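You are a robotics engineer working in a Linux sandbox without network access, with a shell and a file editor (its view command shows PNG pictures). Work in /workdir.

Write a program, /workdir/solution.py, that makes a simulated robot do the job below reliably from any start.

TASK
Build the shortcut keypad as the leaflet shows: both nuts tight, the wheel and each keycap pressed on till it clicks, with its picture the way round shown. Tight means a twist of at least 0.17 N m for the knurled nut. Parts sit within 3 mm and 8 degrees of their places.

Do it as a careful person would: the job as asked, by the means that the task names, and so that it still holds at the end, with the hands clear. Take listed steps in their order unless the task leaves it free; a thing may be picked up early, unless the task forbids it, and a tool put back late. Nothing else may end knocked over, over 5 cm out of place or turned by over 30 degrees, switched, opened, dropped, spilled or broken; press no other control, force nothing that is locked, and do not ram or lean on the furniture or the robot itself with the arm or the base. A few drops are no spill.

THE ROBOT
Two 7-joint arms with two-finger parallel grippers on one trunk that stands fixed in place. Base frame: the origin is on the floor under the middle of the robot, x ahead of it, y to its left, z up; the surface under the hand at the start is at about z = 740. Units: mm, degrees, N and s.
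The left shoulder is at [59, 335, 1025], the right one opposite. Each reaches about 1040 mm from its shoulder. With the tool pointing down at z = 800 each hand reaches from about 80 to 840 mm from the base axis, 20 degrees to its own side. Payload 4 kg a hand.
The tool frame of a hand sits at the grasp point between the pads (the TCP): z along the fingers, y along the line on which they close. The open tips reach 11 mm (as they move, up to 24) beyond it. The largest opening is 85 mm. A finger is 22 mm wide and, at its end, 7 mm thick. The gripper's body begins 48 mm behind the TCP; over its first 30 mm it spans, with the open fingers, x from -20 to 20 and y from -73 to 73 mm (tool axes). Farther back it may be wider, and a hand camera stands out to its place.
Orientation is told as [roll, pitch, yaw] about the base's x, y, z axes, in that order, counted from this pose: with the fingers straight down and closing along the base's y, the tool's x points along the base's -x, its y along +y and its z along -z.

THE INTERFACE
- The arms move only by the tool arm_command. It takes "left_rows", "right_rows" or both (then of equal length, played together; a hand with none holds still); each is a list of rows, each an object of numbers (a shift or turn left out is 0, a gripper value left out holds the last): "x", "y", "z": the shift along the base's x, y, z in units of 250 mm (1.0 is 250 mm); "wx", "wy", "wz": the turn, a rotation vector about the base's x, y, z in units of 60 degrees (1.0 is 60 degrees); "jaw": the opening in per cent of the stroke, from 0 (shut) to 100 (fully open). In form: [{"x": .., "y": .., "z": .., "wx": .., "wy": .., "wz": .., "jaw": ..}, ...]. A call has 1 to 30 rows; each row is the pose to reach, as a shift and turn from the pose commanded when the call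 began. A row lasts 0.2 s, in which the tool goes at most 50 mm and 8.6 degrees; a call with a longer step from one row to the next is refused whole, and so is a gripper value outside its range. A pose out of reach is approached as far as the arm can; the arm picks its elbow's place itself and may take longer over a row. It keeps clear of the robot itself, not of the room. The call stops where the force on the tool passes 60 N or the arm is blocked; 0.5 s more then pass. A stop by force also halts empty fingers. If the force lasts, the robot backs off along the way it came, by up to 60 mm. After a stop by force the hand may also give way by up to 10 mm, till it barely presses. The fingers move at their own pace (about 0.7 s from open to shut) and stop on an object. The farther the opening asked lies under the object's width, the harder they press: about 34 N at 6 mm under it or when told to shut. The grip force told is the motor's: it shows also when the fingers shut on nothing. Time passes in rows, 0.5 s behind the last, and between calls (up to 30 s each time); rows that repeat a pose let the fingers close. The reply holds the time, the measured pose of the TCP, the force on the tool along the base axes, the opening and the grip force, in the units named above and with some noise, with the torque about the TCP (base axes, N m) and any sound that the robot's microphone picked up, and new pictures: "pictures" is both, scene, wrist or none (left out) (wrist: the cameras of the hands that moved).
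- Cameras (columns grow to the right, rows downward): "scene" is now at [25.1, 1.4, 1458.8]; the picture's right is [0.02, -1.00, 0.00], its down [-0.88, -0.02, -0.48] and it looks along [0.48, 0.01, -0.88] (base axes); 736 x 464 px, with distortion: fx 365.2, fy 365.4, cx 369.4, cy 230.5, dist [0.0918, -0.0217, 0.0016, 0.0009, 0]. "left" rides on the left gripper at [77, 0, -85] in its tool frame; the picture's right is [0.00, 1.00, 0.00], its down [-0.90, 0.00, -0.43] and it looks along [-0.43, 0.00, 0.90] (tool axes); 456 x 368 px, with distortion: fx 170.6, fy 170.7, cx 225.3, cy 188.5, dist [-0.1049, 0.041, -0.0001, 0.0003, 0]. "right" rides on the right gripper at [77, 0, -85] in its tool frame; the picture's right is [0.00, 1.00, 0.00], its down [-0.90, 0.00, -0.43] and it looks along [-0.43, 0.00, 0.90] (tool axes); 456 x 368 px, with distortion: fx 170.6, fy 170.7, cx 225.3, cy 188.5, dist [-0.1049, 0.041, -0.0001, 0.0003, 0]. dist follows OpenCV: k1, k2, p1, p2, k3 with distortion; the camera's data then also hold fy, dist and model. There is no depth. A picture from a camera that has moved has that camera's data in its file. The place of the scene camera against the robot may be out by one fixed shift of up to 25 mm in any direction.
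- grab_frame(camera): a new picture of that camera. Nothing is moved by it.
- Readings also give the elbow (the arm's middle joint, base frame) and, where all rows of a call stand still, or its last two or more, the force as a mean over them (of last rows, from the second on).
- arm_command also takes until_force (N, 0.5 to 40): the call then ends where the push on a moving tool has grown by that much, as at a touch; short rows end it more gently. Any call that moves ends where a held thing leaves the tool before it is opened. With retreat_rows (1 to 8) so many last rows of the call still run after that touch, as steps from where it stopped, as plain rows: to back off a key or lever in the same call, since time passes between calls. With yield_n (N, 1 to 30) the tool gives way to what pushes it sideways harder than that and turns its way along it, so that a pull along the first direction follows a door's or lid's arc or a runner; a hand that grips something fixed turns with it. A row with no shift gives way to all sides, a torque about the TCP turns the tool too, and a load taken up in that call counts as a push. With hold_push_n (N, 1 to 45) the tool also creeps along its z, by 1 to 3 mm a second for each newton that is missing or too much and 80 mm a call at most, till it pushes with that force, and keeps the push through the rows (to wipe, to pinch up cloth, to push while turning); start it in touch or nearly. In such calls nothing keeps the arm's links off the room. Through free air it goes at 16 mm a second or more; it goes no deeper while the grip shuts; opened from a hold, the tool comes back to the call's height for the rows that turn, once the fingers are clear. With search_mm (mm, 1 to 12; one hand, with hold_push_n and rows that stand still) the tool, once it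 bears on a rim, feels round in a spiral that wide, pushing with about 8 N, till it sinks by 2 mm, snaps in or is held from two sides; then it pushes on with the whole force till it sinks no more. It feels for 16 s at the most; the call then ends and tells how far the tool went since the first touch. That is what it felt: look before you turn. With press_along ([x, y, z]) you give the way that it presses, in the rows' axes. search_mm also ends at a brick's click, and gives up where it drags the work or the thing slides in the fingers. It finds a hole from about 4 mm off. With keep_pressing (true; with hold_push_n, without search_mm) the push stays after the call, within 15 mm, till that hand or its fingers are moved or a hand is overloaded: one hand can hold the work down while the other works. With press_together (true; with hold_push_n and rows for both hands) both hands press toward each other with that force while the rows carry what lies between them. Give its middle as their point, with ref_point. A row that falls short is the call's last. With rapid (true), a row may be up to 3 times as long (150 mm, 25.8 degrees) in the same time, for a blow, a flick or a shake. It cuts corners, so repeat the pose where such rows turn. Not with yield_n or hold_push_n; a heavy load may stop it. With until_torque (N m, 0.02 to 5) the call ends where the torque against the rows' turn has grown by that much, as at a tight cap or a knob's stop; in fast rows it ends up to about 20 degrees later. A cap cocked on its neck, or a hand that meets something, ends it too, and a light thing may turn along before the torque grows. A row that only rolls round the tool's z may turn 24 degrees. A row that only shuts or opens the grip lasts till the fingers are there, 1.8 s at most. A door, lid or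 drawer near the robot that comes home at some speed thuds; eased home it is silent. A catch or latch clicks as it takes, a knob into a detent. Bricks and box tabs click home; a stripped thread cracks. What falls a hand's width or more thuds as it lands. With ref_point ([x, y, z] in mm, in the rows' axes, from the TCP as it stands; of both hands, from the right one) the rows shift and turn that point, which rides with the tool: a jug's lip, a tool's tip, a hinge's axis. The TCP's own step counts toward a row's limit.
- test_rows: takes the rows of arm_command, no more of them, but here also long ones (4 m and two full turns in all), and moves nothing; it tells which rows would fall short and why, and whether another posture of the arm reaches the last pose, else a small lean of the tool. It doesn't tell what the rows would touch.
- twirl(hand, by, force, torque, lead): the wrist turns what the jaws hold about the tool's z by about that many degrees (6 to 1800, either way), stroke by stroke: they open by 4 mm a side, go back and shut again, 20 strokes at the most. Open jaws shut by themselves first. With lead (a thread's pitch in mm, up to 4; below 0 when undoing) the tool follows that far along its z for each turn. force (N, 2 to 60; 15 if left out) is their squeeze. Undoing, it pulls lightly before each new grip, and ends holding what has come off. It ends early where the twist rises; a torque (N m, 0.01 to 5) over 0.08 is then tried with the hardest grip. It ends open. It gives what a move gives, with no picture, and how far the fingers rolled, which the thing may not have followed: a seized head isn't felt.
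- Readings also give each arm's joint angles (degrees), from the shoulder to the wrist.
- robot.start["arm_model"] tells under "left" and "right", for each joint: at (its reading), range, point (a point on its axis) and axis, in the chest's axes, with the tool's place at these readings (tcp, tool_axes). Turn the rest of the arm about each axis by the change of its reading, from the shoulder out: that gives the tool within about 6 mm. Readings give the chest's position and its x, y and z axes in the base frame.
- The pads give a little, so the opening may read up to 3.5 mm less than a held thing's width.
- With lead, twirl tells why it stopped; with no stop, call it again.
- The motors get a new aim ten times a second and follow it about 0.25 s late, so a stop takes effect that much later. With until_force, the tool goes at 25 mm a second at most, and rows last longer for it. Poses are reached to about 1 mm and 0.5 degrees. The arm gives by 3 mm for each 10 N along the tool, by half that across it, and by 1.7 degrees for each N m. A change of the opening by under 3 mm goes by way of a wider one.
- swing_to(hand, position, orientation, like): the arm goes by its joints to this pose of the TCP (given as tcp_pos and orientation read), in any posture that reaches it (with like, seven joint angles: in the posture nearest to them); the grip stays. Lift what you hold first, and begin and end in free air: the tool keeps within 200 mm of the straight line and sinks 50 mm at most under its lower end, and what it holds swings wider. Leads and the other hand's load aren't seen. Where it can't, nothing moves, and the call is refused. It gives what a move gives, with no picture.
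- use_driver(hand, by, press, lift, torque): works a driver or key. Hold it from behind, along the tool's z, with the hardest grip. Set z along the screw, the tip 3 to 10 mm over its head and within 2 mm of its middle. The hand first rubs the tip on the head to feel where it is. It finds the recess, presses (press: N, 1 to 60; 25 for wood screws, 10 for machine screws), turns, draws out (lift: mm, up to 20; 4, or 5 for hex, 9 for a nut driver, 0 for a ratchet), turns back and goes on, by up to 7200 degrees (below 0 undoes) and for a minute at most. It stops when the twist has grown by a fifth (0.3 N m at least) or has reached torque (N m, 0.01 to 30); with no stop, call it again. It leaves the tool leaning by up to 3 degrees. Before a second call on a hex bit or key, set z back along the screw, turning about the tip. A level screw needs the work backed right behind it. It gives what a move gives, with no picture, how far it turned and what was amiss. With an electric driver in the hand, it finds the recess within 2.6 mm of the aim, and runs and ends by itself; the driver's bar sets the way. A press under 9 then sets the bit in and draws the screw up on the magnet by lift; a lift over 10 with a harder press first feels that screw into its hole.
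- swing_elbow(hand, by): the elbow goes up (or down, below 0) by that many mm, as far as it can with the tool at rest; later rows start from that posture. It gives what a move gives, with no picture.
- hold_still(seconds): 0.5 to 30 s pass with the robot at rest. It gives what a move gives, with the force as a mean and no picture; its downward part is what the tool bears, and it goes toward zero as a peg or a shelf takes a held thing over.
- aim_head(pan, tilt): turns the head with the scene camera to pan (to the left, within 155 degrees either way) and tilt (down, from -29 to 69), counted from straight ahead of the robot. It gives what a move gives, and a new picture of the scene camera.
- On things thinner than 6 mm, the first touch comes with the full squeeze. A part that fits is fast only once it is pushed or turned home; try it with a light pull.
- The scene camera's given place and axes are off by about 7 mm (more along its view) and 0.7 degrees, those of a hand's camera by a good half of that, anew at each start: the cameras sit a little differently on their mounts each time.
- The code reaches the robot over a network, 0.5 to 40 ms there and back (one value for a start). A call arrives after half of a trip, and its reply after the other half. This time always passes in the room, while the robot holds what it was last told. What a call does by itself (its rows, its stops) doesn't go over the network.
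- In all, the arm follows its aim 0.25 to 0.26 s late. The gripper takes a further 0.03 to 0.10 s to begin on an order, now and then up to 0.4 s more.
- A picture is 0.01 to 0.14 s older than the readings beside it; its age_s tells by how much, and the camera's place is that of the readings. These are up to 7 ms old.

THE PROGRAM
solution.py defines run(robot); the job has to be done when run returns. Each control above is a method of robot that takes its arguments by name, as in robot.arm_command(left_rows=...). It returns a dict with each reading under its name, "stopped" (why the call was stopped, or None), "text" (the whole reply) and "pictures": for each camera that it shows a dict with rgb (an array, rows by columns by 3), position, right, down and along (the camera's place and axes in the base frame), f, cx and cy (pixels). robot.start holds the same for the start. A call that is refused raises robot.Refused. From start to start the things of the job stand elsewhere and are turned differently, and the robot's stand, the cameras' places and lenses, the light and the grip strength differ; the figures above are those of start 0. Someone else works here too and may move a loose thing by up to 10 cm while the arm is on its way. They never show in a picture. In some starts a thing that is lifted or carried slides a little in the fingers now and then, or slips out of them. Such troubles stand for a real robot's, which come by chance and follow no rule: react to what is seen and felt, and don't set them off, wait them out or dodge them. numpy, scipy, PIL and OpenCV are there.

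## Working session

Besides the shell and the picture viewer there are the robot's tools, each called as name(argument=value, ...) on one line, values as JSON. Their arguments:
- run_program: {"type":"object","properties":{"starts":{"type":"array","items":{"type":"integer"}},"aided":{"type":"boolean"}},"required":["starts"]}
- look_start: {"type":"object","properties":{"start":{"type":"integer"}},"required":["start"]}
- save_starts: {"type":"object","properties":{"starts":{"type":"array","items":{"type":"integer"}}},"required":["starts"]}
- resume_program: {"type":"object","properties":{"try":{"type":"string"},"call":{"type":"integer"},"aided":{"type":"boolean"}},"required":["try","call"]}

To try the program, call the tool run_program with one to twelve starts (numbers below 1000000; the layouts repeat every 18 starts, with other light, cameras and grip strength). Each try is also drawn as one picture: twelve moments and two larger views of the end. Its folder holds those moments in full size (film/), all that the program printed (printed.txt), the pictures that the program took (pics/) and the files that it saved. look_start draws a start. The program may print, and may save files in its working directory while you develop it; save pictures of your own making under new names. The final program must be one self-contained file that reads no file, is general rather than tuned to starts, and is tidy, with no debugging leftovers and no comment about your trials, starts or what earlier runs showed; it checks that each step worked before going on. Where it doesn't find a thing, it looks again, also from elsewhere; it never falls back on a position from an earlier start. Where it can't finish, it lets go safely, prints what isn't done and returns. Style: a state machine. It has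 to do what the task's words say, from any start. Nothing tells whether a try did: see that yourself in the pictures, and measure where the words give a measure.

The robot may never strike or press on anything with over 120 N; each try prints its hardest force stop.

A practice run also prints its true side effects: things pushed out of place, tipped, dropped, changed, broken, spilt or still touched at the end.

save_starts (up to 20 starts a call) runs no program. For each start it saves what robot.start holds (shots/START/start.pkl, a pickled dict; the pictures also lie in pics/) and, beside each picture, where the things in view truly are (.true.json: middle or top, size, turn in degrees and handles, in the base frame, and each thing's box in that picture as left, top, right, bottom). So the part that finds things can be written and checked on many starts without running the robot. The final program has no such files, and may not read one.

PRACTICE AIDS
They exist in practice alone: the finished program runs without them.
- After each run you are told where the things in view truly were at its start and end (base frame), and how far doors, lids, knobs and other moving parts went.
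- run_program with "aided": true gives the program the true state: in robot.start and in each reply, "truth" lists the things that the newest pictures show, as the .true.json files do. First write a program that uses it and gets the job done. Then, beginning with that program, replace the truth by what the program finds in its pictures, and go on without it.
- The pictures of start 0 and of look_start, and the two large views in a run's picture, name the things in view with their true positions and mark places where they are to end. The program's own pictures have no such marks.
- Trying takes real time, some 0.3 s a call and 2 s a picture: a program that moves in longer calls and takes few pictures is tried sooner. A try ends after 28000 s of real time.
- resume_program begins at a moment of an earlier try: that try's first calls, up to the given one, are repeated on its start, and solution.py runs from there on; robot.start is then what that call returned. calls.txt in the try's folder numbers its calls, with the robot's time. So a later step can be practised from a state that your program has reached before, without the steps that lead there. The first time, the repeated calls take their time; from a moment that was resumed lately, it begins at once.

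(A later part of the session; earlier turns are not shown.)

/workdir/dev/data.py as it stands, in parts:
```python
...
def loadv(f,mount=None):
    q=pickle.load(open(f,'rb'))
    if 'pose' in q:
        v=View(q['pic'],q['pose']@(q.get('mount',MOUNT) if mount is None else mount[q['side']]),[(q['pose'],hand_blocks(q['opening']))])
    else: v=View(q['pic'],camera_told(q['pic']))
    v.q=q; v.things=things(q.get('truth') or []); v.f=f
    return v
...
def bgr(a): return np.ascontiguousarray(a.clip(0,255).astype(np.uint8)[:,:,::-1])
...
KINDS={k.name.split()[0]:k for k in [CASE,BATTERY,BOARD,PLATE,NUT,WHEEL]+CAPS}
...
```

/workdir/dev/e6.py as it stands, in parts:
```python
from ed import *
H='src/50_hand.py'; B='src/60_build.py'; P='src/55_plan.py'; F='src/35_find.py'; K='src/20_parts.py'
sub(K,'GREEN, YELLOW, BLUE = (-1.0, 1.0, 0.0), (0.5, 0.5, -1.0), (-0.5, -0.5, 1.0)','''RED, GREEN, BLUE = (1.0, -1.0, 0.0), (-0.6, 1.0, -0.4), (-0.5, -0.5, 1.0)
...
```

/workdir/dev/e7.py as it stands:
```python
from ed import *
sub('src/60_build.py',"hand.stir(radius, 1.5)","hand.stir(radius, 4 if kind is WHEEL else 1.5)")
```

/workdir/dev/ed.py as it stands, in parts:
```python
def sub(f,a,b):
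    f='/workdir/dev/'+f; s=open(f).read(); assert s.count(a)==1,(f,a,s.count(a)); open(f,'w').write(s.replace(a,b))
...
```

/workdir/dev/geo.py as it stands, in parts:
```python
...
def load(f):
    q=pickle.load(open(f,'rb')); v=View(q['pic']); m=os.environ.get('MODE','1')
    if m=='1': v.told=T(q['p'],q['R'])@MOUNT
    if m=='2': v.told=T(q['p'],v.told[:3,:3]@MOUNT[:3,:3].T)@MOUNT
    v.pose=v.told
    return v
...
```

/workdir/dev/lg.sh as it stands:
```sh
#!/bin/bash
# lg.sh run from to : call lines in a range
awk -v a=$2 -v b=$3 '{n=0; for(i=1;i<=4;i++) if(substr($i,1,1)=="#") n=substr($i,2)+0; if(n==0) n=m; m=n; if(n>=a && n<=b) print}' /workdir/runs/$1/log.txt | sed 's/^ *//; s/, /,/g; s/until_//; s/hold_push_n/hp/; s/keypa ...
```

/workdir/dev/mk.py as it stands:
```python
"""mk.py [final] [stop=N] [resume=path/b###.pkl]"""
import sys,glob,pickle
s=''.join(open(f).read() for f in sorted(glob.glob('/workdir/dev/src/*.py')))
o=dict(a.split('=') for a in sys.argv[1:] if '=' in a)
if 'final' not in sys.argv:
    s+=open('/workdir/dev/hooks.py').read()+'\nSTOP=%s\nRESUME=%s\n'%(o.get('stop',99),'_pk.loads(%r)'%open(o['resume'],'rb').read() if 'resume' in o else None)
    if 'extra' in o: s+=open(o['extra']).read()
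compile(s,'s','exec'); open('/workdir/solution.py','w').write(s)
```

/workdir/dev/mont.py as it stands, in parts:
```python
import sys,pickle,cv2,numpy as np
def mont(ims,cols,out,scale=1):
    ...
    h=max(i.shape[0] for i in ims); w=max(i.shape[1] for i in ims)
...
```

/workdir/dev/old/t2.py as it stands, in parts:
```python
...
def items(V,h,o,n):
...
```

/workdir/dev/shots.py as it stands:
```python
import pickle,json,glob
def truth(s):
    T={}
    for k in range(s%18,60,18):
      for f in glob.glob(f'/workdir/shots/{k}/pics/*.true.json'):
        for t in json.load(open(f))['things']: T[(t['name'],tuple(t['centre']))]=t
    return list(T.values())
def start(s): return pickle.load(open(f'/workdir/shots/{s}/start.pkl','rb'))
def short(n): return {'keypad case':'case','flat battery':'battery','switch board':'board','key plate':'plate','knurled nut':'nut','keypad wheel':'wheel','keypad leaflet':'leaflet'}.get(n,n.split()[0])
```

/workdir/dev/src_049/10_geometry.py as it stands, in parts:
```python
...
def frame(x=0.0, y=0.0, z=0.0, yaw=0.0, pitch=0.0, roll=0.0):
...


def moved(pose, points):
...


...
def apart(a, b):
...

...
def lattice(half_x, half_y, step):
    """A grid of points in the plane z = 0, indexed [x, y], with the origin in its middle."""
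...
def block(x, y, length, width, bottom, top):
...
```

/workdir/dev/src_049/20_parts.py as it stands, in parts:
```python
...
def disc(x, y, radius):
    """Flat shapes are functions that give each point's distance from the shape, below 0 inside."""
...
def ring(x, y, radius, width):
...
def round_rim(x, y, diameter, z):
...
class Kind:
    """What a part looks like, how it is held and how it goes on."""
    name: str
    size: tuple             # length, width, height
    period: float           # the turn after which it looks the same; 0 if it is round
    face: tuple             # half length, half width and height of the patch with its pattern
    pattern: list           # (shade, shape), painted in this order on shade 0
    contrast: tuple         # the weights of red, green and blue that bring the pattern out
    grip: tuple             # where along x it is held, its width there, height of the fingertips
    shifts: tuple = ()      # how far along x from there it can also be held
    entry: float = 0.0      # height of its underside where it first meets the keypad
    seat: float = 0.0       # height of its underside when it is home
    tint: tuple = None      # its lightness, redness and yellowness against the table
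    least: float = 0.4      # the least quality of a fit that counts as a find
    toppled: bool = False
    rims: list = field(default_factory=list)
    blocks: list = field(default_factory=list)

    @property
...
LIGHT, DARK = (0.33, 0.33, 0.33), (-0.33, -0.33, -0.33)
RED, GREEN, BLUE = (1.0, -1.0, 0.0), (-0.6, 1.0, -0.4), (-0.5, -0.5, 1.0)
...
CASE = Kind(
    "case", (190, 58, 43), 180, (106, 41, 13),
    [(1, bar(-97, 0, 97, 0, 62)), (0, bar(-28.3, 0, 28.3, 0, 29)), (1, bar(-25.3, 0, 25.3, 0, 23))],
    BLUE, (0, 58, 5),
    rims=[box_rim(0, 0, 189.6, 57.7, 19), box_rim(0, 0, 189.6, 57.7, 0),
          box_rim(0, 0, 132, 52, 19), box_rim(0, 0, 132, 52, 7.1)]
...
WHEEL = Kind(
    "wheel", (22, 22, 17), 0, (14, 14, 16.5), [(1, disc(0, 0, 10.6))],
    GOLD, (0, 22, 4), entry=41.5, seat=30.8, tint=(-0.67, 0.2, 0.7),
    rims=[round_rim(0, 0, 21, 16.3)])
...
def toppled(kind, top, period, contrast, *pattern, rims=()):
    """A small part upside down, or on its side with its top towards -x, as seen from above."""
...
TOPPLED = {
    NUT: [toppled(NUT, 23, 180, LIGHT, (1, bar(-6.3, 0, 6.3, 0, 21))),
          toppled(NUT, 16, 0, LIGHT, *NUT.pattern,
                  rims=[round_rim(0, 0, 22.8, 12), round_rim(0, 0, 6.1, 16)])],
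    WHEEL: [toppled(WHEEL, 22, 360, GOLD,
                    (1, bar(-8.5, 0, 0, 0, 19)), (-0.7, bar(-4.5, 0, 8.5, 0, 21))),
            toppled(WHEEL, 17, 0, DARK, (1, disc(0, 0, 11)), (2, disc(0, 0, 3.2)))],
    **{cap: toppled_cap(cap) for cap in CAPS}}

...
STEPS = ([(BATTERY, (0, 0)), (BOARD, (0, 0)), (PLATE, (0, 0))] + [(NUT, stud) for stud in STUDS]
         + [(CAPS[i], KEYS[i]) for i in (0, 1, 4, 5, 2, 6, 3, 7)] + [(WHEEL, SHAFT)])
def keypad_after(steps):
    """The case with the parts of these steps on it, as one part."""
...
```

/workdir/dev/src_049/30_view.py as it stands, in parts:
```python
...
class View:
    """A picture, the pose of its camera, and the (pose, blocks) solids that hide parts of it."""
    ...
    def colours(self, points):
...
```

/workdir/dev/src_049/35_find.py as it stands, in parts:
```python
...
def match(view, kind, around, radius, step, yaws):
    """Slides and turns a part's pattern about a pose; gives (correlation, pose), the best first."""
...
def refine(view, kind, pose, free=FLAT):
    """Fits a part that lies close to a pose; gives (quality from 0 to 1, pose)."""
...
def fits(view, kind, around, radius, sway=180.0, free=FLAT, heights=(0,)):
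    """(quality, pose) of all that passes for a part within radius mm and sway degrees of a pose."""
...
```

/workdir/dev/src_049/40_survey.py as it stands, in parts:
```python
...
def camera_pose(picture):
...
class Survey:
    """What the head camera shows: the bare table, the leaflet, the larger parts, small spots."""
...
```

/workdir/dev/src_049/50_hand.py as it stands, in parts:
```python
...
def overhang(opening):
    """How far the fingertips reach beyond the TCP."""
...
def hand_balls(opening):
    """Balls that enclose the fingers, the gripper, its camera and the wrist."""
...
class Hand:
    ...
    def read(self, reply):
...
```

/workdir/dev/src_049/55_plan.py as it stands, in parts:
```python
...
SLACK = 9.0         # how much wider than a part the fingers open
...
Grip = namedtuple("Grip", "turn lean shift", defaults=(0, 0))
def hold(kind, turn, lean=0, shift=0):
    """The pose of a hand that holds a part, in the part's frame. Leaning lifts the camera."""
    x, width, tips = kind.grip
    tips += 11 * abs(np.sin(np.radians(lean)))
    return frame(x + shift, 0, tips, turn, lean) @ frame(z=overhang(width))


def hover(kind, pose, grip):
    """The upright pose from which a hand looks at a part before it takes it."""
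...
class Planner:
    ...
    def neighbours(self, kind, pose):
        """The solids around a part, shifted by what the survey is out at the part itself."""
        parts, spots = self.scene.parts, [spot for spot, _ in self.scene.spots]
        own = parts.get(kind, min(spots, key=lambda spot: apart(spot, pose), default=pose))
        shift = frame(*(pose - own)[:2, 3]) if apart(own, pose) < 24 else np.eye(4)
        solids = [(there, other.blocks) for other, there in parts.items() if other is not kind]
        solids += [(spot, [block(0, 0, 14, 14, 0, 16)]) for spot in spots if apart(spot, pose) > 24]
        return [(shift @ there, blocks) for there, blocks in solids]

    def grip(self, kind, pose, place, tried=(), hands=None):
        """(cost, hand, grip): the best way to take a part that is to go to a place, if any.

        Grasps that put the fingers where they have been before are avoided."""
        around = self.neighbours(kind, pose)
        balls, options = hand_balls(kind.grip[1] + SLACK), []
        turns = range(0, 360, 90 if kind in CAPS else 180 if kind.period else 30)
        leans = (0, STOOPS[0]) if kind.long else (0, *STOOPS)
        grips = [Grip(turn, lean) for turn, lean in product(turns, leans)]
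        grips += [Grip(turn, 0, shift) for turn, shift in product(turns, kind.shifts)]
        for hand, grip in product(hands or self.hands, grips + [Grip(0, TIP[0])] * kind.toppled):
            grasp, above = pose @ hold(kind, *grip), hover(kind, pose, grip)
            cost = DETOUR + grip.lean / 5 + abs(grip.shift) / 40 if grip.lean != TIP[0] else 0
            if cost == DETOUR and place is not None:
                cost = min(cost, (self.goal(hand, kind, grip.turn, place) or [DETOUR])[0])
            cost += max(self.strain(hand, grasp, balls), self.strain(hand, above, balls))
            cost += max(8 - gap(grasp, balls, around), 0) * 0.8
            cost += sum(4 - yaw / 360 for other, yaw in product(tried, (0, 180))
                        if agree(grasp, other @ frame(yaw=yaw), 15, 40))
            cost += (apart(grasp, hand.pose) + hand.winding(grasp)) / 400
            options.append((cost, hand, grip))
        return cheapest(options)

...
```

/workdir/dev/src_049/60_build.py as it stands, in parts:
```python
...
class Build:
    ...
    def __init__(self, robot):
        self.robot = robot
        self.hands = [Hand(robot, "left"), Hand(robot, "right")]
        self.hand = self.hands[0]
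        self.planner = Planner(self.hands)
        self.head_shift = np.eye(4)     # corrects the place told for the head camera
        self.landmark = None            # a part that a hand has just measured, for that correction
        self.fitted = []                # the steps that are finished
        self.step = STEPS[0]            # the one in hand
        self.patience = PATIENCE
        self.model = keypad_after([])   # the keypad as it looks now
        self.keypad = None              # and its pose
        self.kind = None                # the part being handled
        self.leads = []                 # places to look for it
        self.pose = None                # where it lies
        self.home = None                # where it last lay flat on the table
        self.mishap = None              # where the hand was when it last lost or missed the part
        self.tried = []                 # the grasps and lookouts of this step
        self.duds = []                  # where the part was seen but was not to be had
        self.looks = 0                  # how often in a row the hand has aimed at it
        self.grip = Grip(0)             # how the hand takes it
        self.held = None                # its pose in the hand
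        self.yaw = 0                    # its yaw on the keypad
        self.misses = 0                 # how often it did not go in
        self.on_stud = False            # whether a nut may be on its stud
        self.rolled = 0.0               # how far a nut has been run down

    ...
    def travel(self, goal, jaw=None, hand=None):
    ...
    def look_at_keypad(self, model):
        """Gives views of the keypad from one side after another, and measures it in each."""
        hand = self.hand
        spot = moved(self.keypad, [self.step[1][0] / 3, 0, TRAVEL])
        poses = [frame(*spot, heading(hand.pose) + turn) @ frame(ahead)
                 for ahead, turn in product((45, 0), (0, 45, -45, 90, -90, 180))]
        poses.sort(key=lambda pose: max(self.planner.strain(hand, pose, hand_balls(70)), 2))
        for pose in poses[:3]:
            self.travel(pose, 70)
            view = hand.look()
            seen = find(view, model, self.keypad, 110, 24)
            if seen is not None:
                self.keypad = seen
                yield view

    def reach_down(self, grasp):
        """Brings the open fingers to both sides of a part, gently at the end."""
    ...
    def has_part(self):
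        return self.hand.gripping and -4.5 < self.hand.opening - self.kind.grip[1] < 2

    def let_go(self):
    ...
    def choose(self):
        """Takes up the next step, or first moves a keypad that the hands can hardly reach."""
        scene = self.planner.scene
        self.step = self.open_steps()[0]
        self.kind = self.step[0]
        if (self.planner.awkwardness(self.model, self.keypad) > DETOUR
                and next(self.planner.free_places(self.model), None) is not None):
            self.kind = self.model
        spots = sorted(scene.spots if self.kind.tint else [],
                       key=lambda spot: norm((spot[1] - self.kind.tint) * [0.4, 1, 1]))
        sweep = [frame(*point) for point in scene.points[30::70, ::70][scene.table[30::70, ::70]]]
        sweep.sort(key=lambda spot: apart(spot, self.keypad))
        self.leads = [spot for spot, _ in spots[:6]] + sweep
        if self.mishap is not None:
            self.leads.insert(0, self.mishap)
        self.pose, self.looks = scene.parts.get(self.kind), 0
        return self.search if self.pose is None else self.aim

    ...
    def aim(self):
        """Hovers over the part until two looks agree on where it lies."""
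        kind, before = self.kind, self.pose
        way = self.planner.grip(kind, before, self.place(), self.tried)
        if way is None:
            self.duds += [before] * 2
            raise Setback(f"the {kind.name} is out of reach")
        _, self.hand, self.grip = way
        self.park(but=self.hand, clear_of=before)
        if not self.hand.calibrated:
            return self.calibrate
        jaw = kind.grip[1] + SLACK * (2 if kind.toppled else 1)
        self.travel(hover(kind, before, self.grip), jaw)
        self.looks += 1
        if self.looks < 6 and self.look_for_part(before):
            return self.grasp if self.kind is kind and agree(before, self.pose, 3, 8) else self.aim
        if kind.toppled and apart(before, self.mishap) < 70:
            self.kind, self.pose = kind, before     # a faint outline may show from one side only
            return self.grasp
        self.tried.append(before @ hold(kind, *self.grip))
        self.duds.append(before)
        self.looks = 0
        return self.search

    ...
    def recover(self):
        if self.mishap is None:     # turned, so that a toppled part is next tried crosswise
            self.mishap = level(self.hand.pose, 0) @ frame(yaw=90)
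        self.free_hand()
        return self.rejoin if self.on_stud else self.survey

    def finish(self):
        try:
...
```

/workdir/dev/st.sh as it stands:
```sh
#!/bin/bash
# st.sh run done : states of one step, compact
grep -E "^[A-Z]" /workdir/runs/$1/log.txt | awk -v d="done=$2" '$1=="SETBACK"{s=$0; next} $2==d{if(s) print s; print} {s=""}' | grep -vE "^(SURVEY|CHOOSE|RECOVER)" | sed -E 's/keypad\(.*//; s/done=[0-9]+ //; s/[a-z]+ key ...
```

```bash
cd /workdir/dev; ./lg.sh 049_start134 648 662 130; ls ../runs/049_start134 | grep -E '^s(6|7)' | tr '\n' ' '; cat data.py; cat tspots.py | head -30
```

```text
#648 t1087 r n1 jaw=0 -> 360.7 -194.7 27.6 y-30.0 w21.9 F[0.5,0.2,0.0] M[0.02,0.01,0.0] 
GRASP done=13 #648 t1087 wheel right turn=330 part(360.3 -194.7 0.0 y0.0) 
#649 t1089 r n4 -> 360.4 -194.9 55.2 y-30.0 w21.9 F[-0.4,0.2,0.6] M[0.03,-0.02,0.04] 
#650 t1091 r n14 -> 467.1 -12.8 57.2 y-16.6 w0.1 F[-1.2,0.4,-0.3] M[-0.01,-0.05,0.0] 12 (right hand): the held thing left the too 
SETBACK the part slipped out of the fingers
CARRY done=13 #650 t1091 wheel right turn=330 part(360.3 -194.7 0.0 y0.0) 
#651 t1092 r n3 -> 467.5 -14.5 56.8 y-16.8 w0.1 F[0.9,-0.5,0.1] M[0.01,-0.01,-0.01] 
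#652 t1094 r n1 jaw=9 -> 467.5 -14.5 56.8 y-16.8 w9.9 F[0.9,-0.7,-0.2] M[-0.02,0.01,0.02] 
RECOVER done=13 #652 t1094 wheel right turn=330 part(360.3 -194.7 0.0 y0.0) 
#653 t1094 r n2 -> 467.4 -15.2 92.2 y-16.8 w9.9 F[-0.1,1.1,-0.4] M[0.04,-0.02,0.0] 
#654 t1097 r n11 -> 401.0 -421.7 278.0 y-80.1 w9.9 F[0.1,0.2,0.6] M[0.04,-0.02,-0.01] 
SURVEY done=13 #655 t1098 wheel right turn=330 part(360.3 -194.7 0.0 y0.0) 
CHOOSE done=13 #655 t1098 wheel right turn=330 partNone 
#656 t1102 r n10 jaw=70 -> 497.3 -38.0 112.5 y-40.0 w70.7 F[1.0,-1.2,0.5] M[0.06,0.04,-0.03] 
#657 t1103 r n1 -> 497.1 -39.3 112.3 y-40.0 w70.7 F[-0.4,-0.3,-0.6] M[-0.02,-0.01,0.01] 
SEARCH done=13 #658 t1103 wheel right turn=330 partNone 
#659 t1111 r n11 jaw=70 -> 536.9 -514.2 114.7 y-100.0 w70.7 F[0.3,0.5,0.0] M[-0.02,0.03,0.0] 
#660 t1112 r n1 -> 535.5 -514.5 114.2 y-100.0 w70.7 F[0.1,-0.3,-0.6] M[-0.01,0.0,-0.03] 
SEARCH done=13 #661 t1112 wheel right turn=330 part(536.8 -473.2 0.0 y0.0) 
#662 t1118 r n2 jaw=31 -> 537.5 -474.6 92.0 y-90.1 w31.2 F[0.4,0.5,0.0] M[-0.01,-0.02,-0.01] 
s609.pkl s637.pkl s655.pkl s673.pkl s685.pkl s697.pkl s709.pkl s721.pkl s787.pkl import sys,glob,pickle,warnings
sys.path.insert(0,'/workdir/dev')
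from mont import mont
exec(''.join(open(f).read() for f in sorted(glob.glob('/workdir/dev/'+__import__('os').environ.get('SRC','src')+'/*.py'))))
np.set_printoptions(precision=2,suppress=True,linewidth=200)
from shots import short
def things(tr): return [(short(t['name']),frame(*t['centre'][:2],t['foot_top_z'][0]-740,t['yaw'])) for t in tr]
def camera_told(pic):
    u,_,v=np.linalg.svd(np.c_[pic['right'],pic['down'],pic['along']]); m=frame(*(np.array(pic['position'])-[0,0,740])); m[:3,:3]=u@v; return m
def loadv(f,mount=None):
    q=pickle.load(open(f,'rb'))
    if 'pose' in q:
        v=View(q['pic'],q['pose']@(q.get('mount',MOUNT) if mount is None else mount[q['side']]),[(q['pose'],hand_blocks(q['opening']))])
    else: v=View(q['pic'],camera_told(q['pic']))
    v.q=q; v.things=things(q.get('truth') or []); v.f=f
    return v
def nearest(v,k):
    c=[p for n,p in v.things if n==k]
    return min(c,key=lambda p:apart(p,v.q['pose']@frame(-30))) if c else None
def bgr(a): return np.ascontiguousarray(a.clip(0,255).astype(np.uint8)[:,:,::-1])
def up(a): return a[::-1,::-1]
RUNS=sorted(glob.glob('/workdir/runs/01[12]_start*'),key=lambda s:int(s.split('start')[1]))
KINDS={k.name.split()[0]:k for k in [CASE,BATTERY,BOARD,PLATE,NUT,WHEEL]+CAPS}
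def draw(v,kind,pose,sc=3,pad=14):
    im=cv2.resize(bgr(v.rgb),None,fx=sc,fy=sc,interpolation=cv2.INTER_CUBIC)
    P=Edges(v,kind,pose,1.5).points if kind.rims else box_rim(0,0,15,15,12.6)[:,:3]
    uv=v.pixels(moved(pose,P))
    for p in uv: cv2.circle(im,tuple(int(round(a)) for a in (p+.5)*sc-.5),1,(0,0,255),-1)
    lo=np.maximum((uv.min(0)-pad)*sc,0).astype(int); hi=((uv.max(0)+pad)*sc).astype(int)
    return im[lo[1]:hi[1],lo[0]:hi[0]]
from data import *
from multiprocessing import Pool
cv2.setNumThreads(1)
def one(f):
    q=pickle.load(open(f,'rb'))
    if q['done']<3 or not q['truth']: return
    m=keypad_after(STEPS[:q['done']])
    S=Survey(View(q['pic'],q['shift']@camera_pose(q['pic'])),{m:q['keypad']})
    weight = S.bare[..., None] + 1e-4
    ground = gaussian_filter(S.tint * weight, (7, 7, 0)) / gaussian_filter(weight, (7, 7, 0))
    relief = (S.tint - ground) * S.open[..., None]
    eye = S.view.pose[:3, 3]; middles = S.points + (eye - S.points) * 8 / eye[2]
    T=[(n,p) for n,p in things(q['truth']) if n in KINDS and KINDS[n].size[0]<30 and p[2,3]<3]
    out={}
    for sg,w in ((3,17),(3,11),(3,7),(2.5,11)):
        st=gaussian_filter(norm(relief * [1.7, 1, 1], axis=2), sg)
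        sp=np.array([middles[i][:2] for i in peaks(st,w,.17) if S.margin[i]>9]+[(0,0)])
        miss=[n for n,p in T if norm(sp-p[:2,3],axis=1).min()>20]
        dup=sum((norm(sp-p[:2,3],axis=1)<28).sum()>1 for n,p in T)
        out[sg,w]=(len(T),len(miss),dup,len(sp),miss)
    tint=[(n,min(S.spots,key=lambda s:apart(s[0],p))[1]) for n,p in T if S.spots and min(apart(s[0],p) for s in S.spots)<20]
    return f,out,tint
fs=sorted(glob.glob('../runs/034*/s*.pkl'))[::3]+sorted(glob.glob('../runs/034_start43/s4[6-9]*.pkl'))
R=[r for r in Pool(2).map(one,fs) if r]
for k in R[0][1]: print(k,np.sum([r[1][k][:4] for r in R],0))
for r in R:
    if r[1][3,11][4]: print(r[0][12:],r[1][3,11][4])
for n in KINDS:
    a=np.array([t for r in R for m,t in r[2] if m==n])
    if len(a): print(n,len(a),a.mean(0),a.std(0),KINDS[n].tint)
```

```bash
cd /workdir/dev; cat > /tmp/a.py <<'E'
from data import *
import os
R='../runs/049_start134/'
v=loadv(R+'v658_search.pkl'); q=pickle.load(open(R+'s655.pkl','rb'))
for f in ('s637','s655'):
    q=pickle.load(open(R+f+'.pkl','rb'))
    m=keypad_after(STEPS[:q['done']])
    S=Survey(View(q['pic'],q['shift']@camera_pose(q['pic'])),{m:q['keypad']})
    for s,t in S.spots: print(f,s[:2,3],t,round(norm((t-WHEEL.tint)*[.4,1,1]),2))
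a=cv2.resize(bgr(v.rgb),None,fx=1.5,fy=1.5); b=bgr(np.asarray(q['pic']['rgb'])); b=cv2.resize(b[80:356,200:660],None,fx=2,fy=2)
cv2.imwrite('/tmp/a.png',np.hstack([a,b]))
E
PYTHONPATH=. python3 /tmp/a.py
```

```text
Traceback (most recent call last):
  File "/tmp/a.py", line 1, in <module>
    from data import *
  File "/workdir/dev/data.py", line 3, in <module>
    from mont import mont
  File "/workdir/dev/mont.py", line 1, in <module>
    import sys,pickle,cv2,numpy as np
ModuleNotFoundError: No module named 'cv2'
```

View /tmp/a.png

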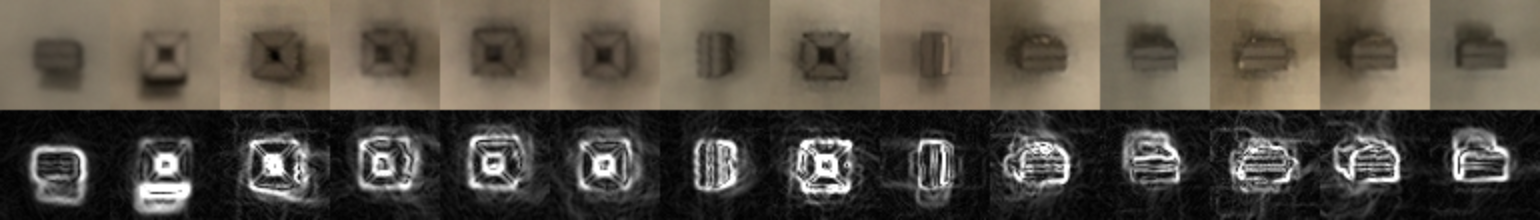

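```bash
cd /workdir/dev; cp /tmp/a.py y1.py; python3 y1.py
```

```text
s637 [ 441.44 -484.54] [-0.96 -0.52  0.18] 0.9
s637 [ 354.41 -185.86] [-0.61  0.19  0.72] 0.03
s637 [ 542.32 -472.68] [0.47 0.12 0.48] 0.51
s637 [ 548.25 -532.02] [ 0.07 -0.05  0.21] 0.62
s637 [ 750.01 -534.  ] [-0.28  0.05  0.15] 0.59
s655 [ 441.42 -484.34] [-0.99 -0.54  0.16] 0.92
s655 [467.13 -84.78] [-0.96  0.07  0.18] 0.55
s655 [ 542.3  -474.45] [0.43 0.16 0.59] 0.46
s655 [ 550.21 -531.81] [ 0.07 -0.05  0.18] 0.65
s655 [ 748.01 -535.77] [-0.14  0.06  0.15] 0.61
```

View /tmp/a.png

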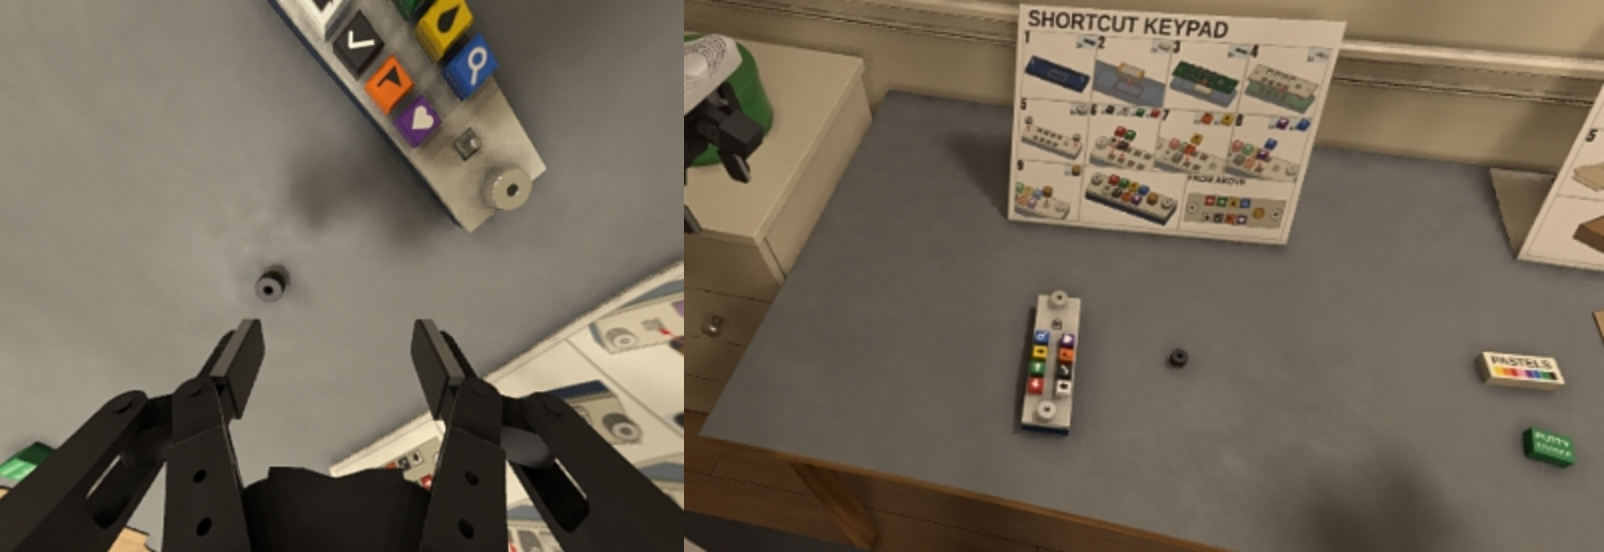

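```bash
cd /workdir/dev; cat ttop2.py | head -40; python3 - <<'E'
import json,glob
for f in glob.glob('/workdir/shots/*/pics/*scene.true.json')[:6]:
    d=json.load(open(f))
    for t in (d if isinstance(d,list) else d.get('things',[])):
        if t['name'] in('putty eraser','pastels'): print(t)
E
python3 - <<'E'
import pickle
t=pickle.load(open('/workdir/dev/top.pkl','rb')); print(len(t)); print(t[0])
E
```

```text
from data import *
from multiprocessing import Pool
cv2.setNumThreads(1)
def one(l):
    f,n,ti,c,yaw=l; v=loadv(f); v.screens.append((v.q['keypad']@frame(z=6),keypad_after(STEPS[:v.q['done']]).blocks))
    k=KINDS[n]; c=frame(*c[:2],0,yaw+(0 if k in CAPS else 90))
    kk,p=find_fallen(v,k,v.q['pose']@frame(-40),v.q['keypad'])
    got=None if kk is None else 90*([k]+TOPPLED[k]).index(kk)
    return n,ti,'%d:%s'%(apart(c,v.q['pose']@frame(-77)),'-' if kk is None else '%s%.0f/%.0f'%('' if got==ti else '!%d!'%got,apart(c,p),wrap(heading(inv(c)@p),90)))
L=[l for l in pickle.load(open('top.pkl','rb')) if l[1] in sys.argv[1] or sys.argv[1]=='all']
R=Pool(2).map(one,L)
for key in sorted({r[:2] for r in R}): print(*key,*[r[2] for r in R if r[:2]==key])
{'name': 'pastels', 'centre': [598.0, -600.0, 750.0], 'size': [80.0, 36.0, 20.0], 'yaw': -84.0, 'tilt': 0, 'foot_top_z': [740.0, 760.0], 'box': [544, 175, 582, 194]}
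121
('../runs/028_start23/v393_search.pkl', 'green', 90, [669.0, -297.0, 749.0], 92.0)
```

```bash
cd /workdir/dev; cat > y2.py <<'E'
from data import *
from multiprocessing import Pool
import os
def one(f):
    try: q=pickle.load(open(f,'rb'))
    except Exception: return []
    out=[]
    if not q.get('truth') or not q.get('kind'): return out
    for t in q['truth']:
        n=short(t['name'])
        if n in KINDS and KINDS[n] in TOPPLED and t['tilt']>60 and n==q['kind'].split()[0] and t['centre'][2]<753 and norm(np.array(t['centre'][:2])-(q['pose']@frame(-40))[:2,3])<120:
            out.append((f,n,90 if t['tilt']<130 else 180,t['centre'],t['yaw']))
        if t['name']=='putty eraser': er.append(t['size'])
    return out
er=[]
fs=[f for d in glob.glob('../runs/0[2-4]*') if os.path.exists(d+'/log.txt') and ('slipped' in open(d+'/log.txt').read() or '/-30' in open(d+'/log.txt').read()) for f in glob.glob(d+'/v*_search.pkl')+glob.glob(d+'/v*_aim.pkl')]
print(len(fs))
L=[l for f in fs for l in one(f)]
print(er[:1])
R='../runs/049_start134/'
L+=[(R+f,'wheel',180,[474.3,-87.2,748],0) for f in ('v658_search.pkl','v761_search.pkl','v764_aim.pkl','v767_aim.pkl','v770_aim.pkl')]
pickle.dump(L,open('top2.pkl','wb'))
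from collections import Counter
print(Counter(l[1:3] for l in L))
ims=[]
for f,n,ti,c,y in L:
    if n=='wheel' and ti==180:
        v=loadv(f); d=(v.pose[:2,3]-c[:2]); p=frame(*c[:2],17,np.degrees(np.arctan2(d[1],d[0])))
        ims.append(cv2.resize(bgr(v.colours(moved(p,lattice(25,25,.5)))),(150,150))); print(f,int(norm(d)))
while len(ims)%8: ims.append(ims[0]*0)
cv2.imwrite('/tmp/a.png',np.vstack([np.hstack(ims[i:i+8]) for i in range(0,len(ims),8)]))
E
python3 y2.py
```

```text
1928
[[40.0, 32.0, 18.0]]
Counter({('black', 90): 36, ('green', 90): 18, ('blue', 90): 6, ('white', 180): 5, ('wheel', 180): 5, ('black', 180): 4, ('nut', 90): 4, ('white', 90): 4, ('red', 90): 4, ('green', 180): 3, ('nut', 180): 2, ('red', 180): 2, ('blue', 180): 2, ('orange', 90): 2, ('yellow', 90): 2})
../runs/049_start134/v658_search.pkl 100
../runs/049_start134/v761_search.pkl 174
../runs/049_start134/v764_aim.pkl 18
../runs/049_start134/v767_aim.pkl 29
../runs/049_start134/v770_aim.pkl 2
```

View /tmp/a.png

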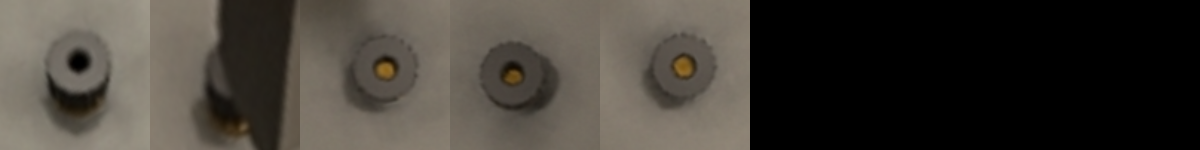

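```bash
cd /workdir/dev; cat > y3.py <<'E'
from data import *
R='../runs/049_start134/'
for f in ('v658_search.pkl','v764_aim.pkl','v767_aim.pkl','v770_aim.pkl'):
    v=loadv(R+f); c=frame(474.3,-87.2)
    k0=TOPPLED[WHEEL][1]
    print(f,[(round(s,2),p[:2,3]) for s,p in match(v,k0,c,20,.8,[0])[:1]],[(round(q,2),p[:2,3]) for q,p in fits(v,k0,c,20)],'side',[(round(q,2),p[:2,3]) for q,p in fits(v,TOPPLED[WHEEL][0],c,20)])
    for face in (16,12,8):
      for sh in (0.2,0.5):
        k=replace(k0,face=(face,face,17),pattern=[(sh,disc(0,0,11)),(2,ring(0,0,2.4,3.2))],rims=[round_rim(0,0,21,17),round_rim(0,0,7.6,17)])
        m=match(v,k,c,20,.8,[0])[:1]
        print('   ',face,sh,[(round(s,2),p[:2,3],round(refine(v,k,p)[0],2)) for s,p in m])
E
python3 y3.py
```

```text
v658_search.pkl [(np.float64(0.6), array([471.9, -75.2]))] [] side []
    16 0.2 [(np.float64(0.58), array([471.1, -77.6]), np.float64(0.62))]
    16 0.5 [(np.float64(0.62), array([471.1, -77.6]), np.float64(0.62))]
    12 0.2 [(np.float64(0.66), array([474.3, -92.8]), np.float64(0.79))]
    12 0.5 [(np.float64(0.71), array([471.1, -77.6]), np.float64(0.62))]
    8 0.2 [(np.float64(0.91), array([474.3, -92. ]), np.float64(0.78))]
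    8 0.5 [(np.float64(0.91), array([474.3, -92. ]), np.float64(0.78))]
v764_aim.pkl [(np.float64(0.67), array([472.7, -86.4]))] [] side []
    16 0.2 [(np.float64(0.46), array([475.9, -91.2]), np.float64(0.65))]
    16 0.5 [(np.float64(0.52), array([475.1, -91.2]), np.float64(0.66))]
    12 0.2 [(np.float64(0.49), array([469.5, -80. ]), np.float64(0.3))]
    12 0.5 [(np.float64(0.5), array([470.3, -80. ]), np.float64(0.29))]
    8 0.2 [(np.float64(0.57), array([475.9, -92. ]), np.float64(0.66))]
    8 0.5 [(np.float64(0.57), array([475.9, -92. ]), np.float64(0.66))]
v767_aim.pkl [(np.float64(0.73), array([476.7, -87.2]))] [(np.float64(0.45), array([476.7, -87.4]))] side []
    16 0.2 [(np.float64(0.55), array([475.1, -91.2]), np.float64(0.69))]
    16 0.5 [(np.float64(0.63), array([475.1, -90.4]), np.float64(0.7))]
    12 0.2 [(np.float64(0.52), array([474.3, -92. ]), np.float64(0.7))]
    12 0.5 [(np.float64(0.54), array([472.7, -93.6]), np.float64(0.23))]
    8 0.2 [(np.float64(0.7), array([474.3, -91.2]), np.float64(0.7))]
    8 0.5 [(np.float64(0.7), array([474.3, -92. ]), np.float64(0.7))]
v770_aim.pkl [(np.float64(0.78), array([474.3, -87.2]))] [(np.float64(0.55), array([474.3, -87.2]))] side []
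    16 0.2 [(np.float64(0.47), array([475.1, -91.2]), np.float64(0.68))]
    16 0.5 [(np.float64(0.62), array([474.3, -87.2]), np.float64(0.35))]
    12 0.2 [(np.float64(0.49), array([471.1, -80.8]), np.float64(0.26))]
    12 0.5 [(np.float64(0.52), array([471.1, -80.8]), np.float64(0.26))]
    8 0.2 [(np.float64(0.52), array([470.3, -80. ]), np.float64(0.32))]
    8 0.5 [(np.float64(0.53), array([470.3, -80. ]), np.float64(0.32))]
```

```bash
cd /workdir/dev; cat > e_.py <<'E'
from ed import *
f='src/20_parts.py'
sub(f,"""    shifts: tuple = ()      # how far along x from there it can also be held
""","""    shifts: tuple = (-5, 5)     # how far off that place it can also be held
""")
sub(f,"""    BLUE, (0, 58, 5),
""","""    BLUE, (0, 58, 5), shifts=(),
""")
sub(f,"""            toppled(WHEEL, 17, 0, DARK, (1, disc(0, 0, 11)), (2, disc(0, 0, 3.2)))],
""","""            replace(toppled(WHEEL, 17, 0, DARK, (1, disc(0, 0, 3.8))), face=(8, 8, 17), least=0.62,
                    rims=[round_rim(0, 0, 21, 17), round_rim(0, 0, 7.6, 17)])],
""")
f='src/55_plan.py'
sub(f,"""    return frame(x + shift, 0, tips, turn, lean) @ frame(z=overhang(width))
""","""    return frame(x, 0, tips, turn) @ frame(shift, pitch=lean) @ frame(z=overhang(width))


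def askew(kind, grip):
    \"\"\"Whether a grip takes a small part any way round, just to get it out of a tight spot.\"\"\"
    return bool(grip.shift) and not kind.blocks


def opening_for(kind, grip):
    return kind.grip[1] + SLACK * (2 if kind.toppled or askew(kind, grip) else 1)
""")
sub(f,"""        around = self.neighbours(kind, pose)
        balls, options = hand_balls(kind.grip[1] + SLACK), []
""","""        around, options = self.neighbours(kind, pose), []
""")
sub(f,"""        grips += [Grip(turn, 0, shift) for turn, shift in product(turns, kind.shifts)]
""","""        grips += [Grip(turn, 0, shift if turn < 180 else -shift) for shift in kind.shifts
                  for turn in (turns if kind.blocks else range(0, 360, 15))]
""")
sub(f,"""            grasp, above = pose @ hold(kind, *grip), hover(kind, pose, grip)
""","""            grasp, above = pose @ hold(kind, *grip), hover(kind, pose, grip)
            balls = hand_balls(opening_for(kind, grip))
""")
sub(f,"""        solids = [(there, other.blocks) for other, there in parts.items() if other is not kind]
        solids += [(spot, [block(0, 0, 14, 14, 0, 16)]) for spot in spots if apart(spot, pose) > 24]
        return [(shift @ there, blocks) for there, blocks in solids]
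""","""        solids = [(there if other.grip is CASE.grip else shift @ there, other.blocks)
                  for other, there in parts.items() if other is not kind]
        return solids + [(shift @ spot, [block(0, 0, 14, 14, 0, 16)])
                         for spot in spots if apart(spot, pose) > 24]
""")
sub(f,"""The solids around a part, shifted by what the survey is out at the part itself.""","""The solids around a part; loose ones are shifted by what the survey is out at the part.""")
f='src/60_build.py'
sub(f,"""        return self.hand.gripping and -4.5 < self.hand.opening - self.kind.grip[1] < 2
""","""        leeway = 6 * askew(self.kind, self.grip)
        excess = self.hand.opening - self.kind.grip[1]
        return self.hand.gripping and -4.5 - leeway < excess < 2 + leeway
""")
sub(f,"""        jaw = kind.grip[1] + SLACK * (2 if kind.toppled else 1)
        self.travel(hover(kind, before, self.grip), jaw)
""","""        self.travel(hover(kind, before, self.grip), opening_for(kind, self.grip))
""")
sub(f,"""            self.keypad = seen
        return self.choose
""","""            self.keypad = seen
        scene.parts[self.model] = self.keypad
        return self.choose
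""")
sub(f,"""        spots = sorted(scene.spots if self.kind.tint else [],
                       key=lambda spot: norm((spot[1] - self.kind.tint) * [0.4, 1, 1]))
""","""        if self.mishap is None:
            self.familiar = [spot for spot, _ in scene.spots]
        spots = sorted(scene.spots if self.kind.tint else [],
                       key=lambda spot: (any(apart(spot[0], old) < 8 for old in self.familiar),
                                         norm((spot[1] - self.kind.tint) * [0.4, 1, 1])))
""")
sub(f,"""        self.tried = []                 # the grasps""","""        self.familiar = []              # the spots that were on the table before that
        self.tried = []                 # the grasps""")
E
python3 e_.py; awk 'length>100{print FILENAME": "FNR}' src/*.py; sed -i 's/top.pkl/top2.pkl/' ttop2.py; sed -i "s/if l\[1\] in sys.argv\[1\] or/if l[1] in sys.argv[1] or/" ttop2.py; python3 ttop2.py wheel; ls ../runs/049_start129/b*.pkl | tr '\n' ' '; python3 mk.py stop=6 resume=../runs/049_start129/b388.pkl
```

```text
src/55_plan.py: 172
wheel 180 103:5/-40 174:- 18:- 28:5/-13 2:-
../runs/049_start129/b000.pkl ../runs/049_start129/b015.pkl ../runs/049_start129/b017.pkl ../runs/049_start129/b047.pkl ../runs/049_start129/b076.pkl ../runs/049_start129/b090.pkl ../runs/049_start129/b119.pkl ../runs/049_start129/b238.pkl ../runs/049_start129/b357.pkl ../runs/049_start129/b371.pkl ../runs/049_start129/b388.pkl ../runs/049_start129/b403.pkl ../runs/049_start129/b423.pkl ../runs/049_start129/b425.pkl ../runs/049_start129/b435.pkl ../runs/049_start129/b449.pkl ../runs/049_start129/b463.pkl ../runs/049_start129/b620.pkl ../runs/049_start129/b632.pkl ../runs/049_start129/b645.pkl ../runs/049_start129/b658.pkl ../runs/049_start129/b671.pkl 
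```

```bash
cd /workdir/dev; sed -i 's/"""The solids around a part; loose ones are shifted by what the survey is out at the part."""/"""The solids around a part, the loose ones shifted by the survey'"'"'s error at the part."""/' src/55_plan.py; awk 'length>100{print FILENAME": "FNR}' src/*.py;  python3 mk.py stop=6 resume=../runs/049_start129/b388.pkl
```

```text
(no output)
```

resume_program(try="049_start129", call=388, aided=true)

```text
start 129: the program ran to its end; ended at 958 s after 138 calls; force stops 0; side effects: none; picture: runs/050_start129/film.png
truly, at the start (base frame, mm): keypad case middle [265.0, -28.0, 761.0], turned 96.0 degrees; flat battery middle [436.0, 108.0, 746.0], turned -67.0 degrees; switch board middle [355.0, 277.0, 751.0], turned 137.0 degrees; key plate middle [556.0, 277.0, 744.0], turned -84.0 degrees; knurled nut middle [494.0, 132.0, 748.0], turned 60.0 degrees; knurled nut middle [443.0, -57.0, 748.0], turned 17.0 degrees; red keycap middle [353.0, -17.0, 746.0], turned -15.0 degrees; green keycap middle [278.0, -254.0, 746.0], turned -172.0 degrees; yellow keycap middle [362.0, -156.0, 746.0], turned -75.0 degrees; blue keycap middle [398.0, 12.0, 746.0], turned -127.0 degrees; white keycap middle [544.0, -93.0, 746.0], turned -91.0 degrees; black keycap middle [414.0, -305.0, 746.0], turned -24.0 degrees; orange keycap middle [485.0, -97.0, 746.0], turned -119.0 degrees; purple keycap middle [577.0, 91.0, 746.0], turned 63.0 degrees; keypad wheel middle [507.0, -34.0, 748.0], turned -13.0 degrees; lid middle [650.0, 620.0, 908.0], turned -95.0 degrees
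truly, at the end (base frame, mm): keypad case middle [265.0, -30.0, 761.0], turned 97.0 degrees; switch board middle [265.0, -30.0, 770.0], turned 96.0 degrees; key plate middle [265.0, -30.0, 765.0], turned 96.0 degrees; knurled nut middle [274.0, -112.0, 777.0], turned 107.0 degrees; knurled nut middle [256.0, 53.0, 777.0], turned 62.0 degrees; red keycap middle [254.0, -82.0, 779.0], turned 96.0 degrees; green keycap middle [278.0, -254.0, 746.0], turned -172.0 degrees; yellow keycap middle [362.0, -156.0, 746.0], turned -75.0 degrees; blue keycap middle [398.0, 12.0, 746.0], turned -127.0 degrees; white keycap middle [544.0, -93.0, 746.0], turned -91.0 degrees; black keycap middle [414.0, -305.0, 746.0], turned -24.0 degrees; orange keycap middle [485.0, -97.0, 746.0], turned -119.0 degrees; purple keycap middle [577.0, 91.0, 746.0], turned 63.0 degrees; keypad wheel middle [507.0, -34.0, 748.0], turned -13.0 degrees; putty eraser middle [398.0, -560.0, 749.0], turned -98.0 degrees; pastels middle [498.0, -550.0, 750.0], turned -84.0 degrees
not done: green keycap, white keycap, black keycap, yellow keycap, orange keycap, blue keycap, purple keycap, wheel
```

```bash
cd /workdir/dev; ./st.sh 050_start129 5;  grep -B1 -E "^(GRASP|SET_ASIDE)" ../runs/050_start129/log.txt | cut -c1-190 | grep -v '^--'
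```

```text
SEARCH #6 l 0 (308.6 -1.6 0.0 y155.5) | AIM #9 l 210/0/5 (308.8 -1.7 0.0 y155.5) | GRASP #13 l 210/0/5 (308.8 -1.7 0.0 y155.5) | SET_ASIDE #19 l 210/0/5 (308.8 -1.7 0.0 y155.5) | SEARCH #25 l 210/0/5 (447.0 6.5 0.0 y-60.0) | AIM #26 r 0/-30 (447.0 6.5 0.0 y-60.0) | CALIBRATE #38 r 0/-30 (447.0 6.5 0.0 y-60.0) | SEARCH #44 l 0/-30 (447.0 6.8 0.0 y-61.5) | AIM #48 r 0/-30 (447.8 7.0 0.0 y-60.0) | GRASP #54 r 0/-30 (447.8 7.0 0.0 y-60.0) | SET_ASIDE #60 r 0/-30 (447.8 7.0 0.0 y-60.0) | SEARCH #67 r 0/-30 (423.2 -54.8 0.0 y-64.5) | AIM #70 r 0/-30 (424.5 -55.3 0.0 y-64.5) | GRASP #76 r 0/-30 (424.5 -55.3 0.0 y-64.5) | SET_ASIDE #82 r 0/-30 (424.5 -55.3 0.0 y-64.5) | SEARCH #89 l 0/-30 (469.4 9.4 0.0 y-60.0) | AIM #93 r 0/-30 (470.3 9.9 0.0 y-60.0) | GRASP #99 r 0/-30 (470.3 9.9 0.0 y-60.0) | SET_ASIDE #105 r 0/-30 (470.3 9.9 0.0 y-60.0) | SEARCH #112 r 0/-30 (439.5 -38.2 0.0 y-60.0) | AIM #115 r 180 (439.6 -38.1 0.0 y-60.0) | GRASP #119 r 180 (439.6 -38.1 0.0 y-60.0) | CARRY #125 r 180 (439.6 -38.1 0.0 y-60.0) | INSERT #128 r 180 (439.6 -38.1 0.0 y-60.0) | PRESS #131 r 180 (439.6 -38.1 0.0 y-60.0) | 
    #13 t728 l n1 jaw=0 -> 314.4 -0.4 26.5 y5.6 w12.0 F[-0.3, 0.1, 0.6] M[0.02, -0.03, 0.0]   | red [  3.6   0.4 -17.5] y36 tilt89 g19
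GRASP done=5 #13 t728 red keycap left turn=210/0/5 part(308.8 -1.7 0.0 y155.5) keypad(265.2 -30.3 0.0 y96.3) cpu0.0
    #19 t742 l n1 jaw=21 -> 450.5 8.5 26.8 y-150.4 w21.0 F[0.6, 0.1, -0.1] M[-0.01, 0.0, -0.02]   
SET_ASIDE done=5 #19 t742 red keycap left turn=210/0/5 part(308.8 -1.7 0.0 y155.5) keypad(265.2 -30.3 0.0 y96.3) cpu0.3
    #54 t814 r n4 -> 441.9 18.8 55.2 y-59.7 w18.3 F[-0.7, 0.1, 0.8] M[-0.03, -0.09, 0.0]   | red [  1.1  -1.8 -21.2] y121 tilt120 g20
GRASP done=5 #54 t814 red keycap right turn=0/-30 part(447.8 7.0 0.0 y-60.0) keypad(265.2 -30.3 0.0 y96.3) cpu0.0
    #60 t822 r n1 jaw=27 -> 429.2 -65.5 24.2 y-59.5 w27.5 F[0.2, -0.1, 0.5] M[0.01, -0.01, -0.01]   
SET_ASIDE done=5 #60 t822 red keycap right turn=0/-30 part(447.8 7.0 0.0 y-60.0) keypad(265.2 -30.3 0.0 y96.3) cpu0.1
    #76 t850 r n4 -> 419.6 -44.3 56.3 y-64.4 w18.5 F[-0.1, 0.7, 0.0] M[0.04, 0.0, 0.01]   | red [ -0.6   0.3 -24.3] y115 tilt150 g19
GRASP done=5 #76 t850 red keycap right turn=0/-30 part(424.5 -55.3 0.0 y-64.5) keypad(265.2 -30.3 0.0 y96.3) cpu0.0
    #82 t859 r n1 jaw=27 -> 478.6 -4.2 24.9 y-60.5 w27.8 F[-0.3, 0.4, 0.1] M[-0.03, -0.02, 0.04]   
SET_ASIDE done=5 #82 t859 red keycap right turn=0/-30 part(424.5 -55.3 0.0 y-64.5) keypad(265.2 -30.3 0.0 y96.3) cpu0.2
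    #99 t893 r n4 -> 463.4 20.6 55.0 y-60.0 w18.2 F[-1.0, -0.5, -0.1] M[0.04, -0.05, 0.01]   | red [  0.6  -0.6 -22. ] y-59 tilt60 g20
GRASP done=5 #99 t893 red keycap right turn=0/-30 part(470.3 9.9 0.0 y-60.0) keypad(265.2 -30.3 0.0 y96.3) cpu0.0
    #105 t902 r n1 jaw=27 -> 446.5 -51.0 23.9 y-60.0 w27.8 F[0.3, 0.1, 0.3] M[0.0, 0.01, 0.01]   
SET_ASIDE done=5 #105 t902 red keycap right turn=0/-30 part(470.3 9.9 0.0 y-60.0) keypad(265.2 -30.3 0.0 y96.3) cpu0.2
    #119 t930 r n1 jaw=0 -> 439.9 -37.5 25.0 y120.0 w18.0 F[0.5, -0.5, -0.4] M[0.01, 0.02, 0.02]   | red [  0.1  -0.5 -19. ] y-60 tilt0 g20
GRASP done=5 #119 t930 red keycap right turn=180 part(439.6 -38.1 0.0 y-60.0) keypad(265.2 -30.3 0.0 y96.3) cpu0.0
```

```bash
cd /workdir/dev; ls ../runs/049_start134/b65*; python3 mk.py resume=../runs/049_start134/b652.pkl
```

```text
../runs/049_start134/b652.pkl
```

resume_program(try="049_start134", call=652, aided=true)

```text
start 134: the program ran to its end; ended at 1270 s after 99 calls; force stops 0; side effects: none; picture: runs/051_start134/film.png
truly, at the start (base frame, mm): keypad case middle [429.0, 71.0, 761.0], turned 6.0 degrees; flat battery middle [411.0, 230.0, 746.0], turned -6.0 degrees; switch board middle [507.0, 340.0, 751.0], turned 88.0 degrees; key plate middle [604.0, 214.0, 744.0], turned 92.0 degrees; knurled nut middle [351.0, 410.0, 748.0], turned -113.0 degrees; knurled nut middle [384.0, -79.0, 748.0], turned -139.0 degrees; red keycap middle [579.0, -63.0, 746.0], turned -36.0 degrees; green keycap middle [413.0, -1.0, 746.0], turned -154.0 degrees; yellow keycap middle [584.0, -204.0, 746.0], turned -135.0 degrees; blue keycap middle [544.0, 146.0, 746.0], turned -168.0 degrees; white keycap middle [474.0, 150.0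, 746.0], turned -136.0 degrees; black keycap middle [485.0, -94.0, 746.0], turned 0.0 degrees; orange keycap middle [522.0, -187.0, 746.0], turned 17.0 degrees; purple keycap middle [636.0, -124.0, 746.0], turned -76.0 degrees; keypad wheel middle [360.0, -195.0, 748.0], turned -71.0 degrees; keypad leaflet middle [786.0, -14.0, 873.0], turned -85.0 degrees
truly, at the end (base frame, mm): keypad case middle [431.0, 70.0, 761.0], turned 5.0 degrees; switch board middle [431.0, 70.0, 770.0], turned 5.0 degrees; key plate middle [432.0, 70.0, 765.0], turned 5.0 degrees; knurled nut middle [349.0, 62.0, 777.0], turned 143.0 degrees; knurled nut middle [514.0, 77.0, 777.0], turned 176.0 degrees; red keycap middle [380.0, 82.0, 779.0], turned 5.0 degrees; green keycap middle [403.0, 84.0, 779.0], turned 5.0 degrees; yellow keycap middle [426.0, 86.0, 779.0], turned 5.0 degrees; blue keycap middle [449.0, 89.0, 779.0], turned 6.0 degrees; white keycap middle [383.0, 48.0, 779.0], turned 5.0 degrees; black keycap middle [406.0, 51.0, 779.0], turned 5.0 degrees; orange keycap middle [429.0, 53.0, 779.0], turned 5.0 degrees; purple keycap middle [452.0, 55.0, 779.0], turned 5.0 degrees; keypad wheel middle [480.0, 74.0, 779.0], turned -10.0 degrees; putty eraser middle [448.0, -510.0, 749.0], turned -98.0 degrees; pastels middle [548.0, -500.0, 750.0], turned -84.0 degrees
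setback: the part slipped out of the fingers
setback: the part slipped out of the fingers
the keypad is built
```

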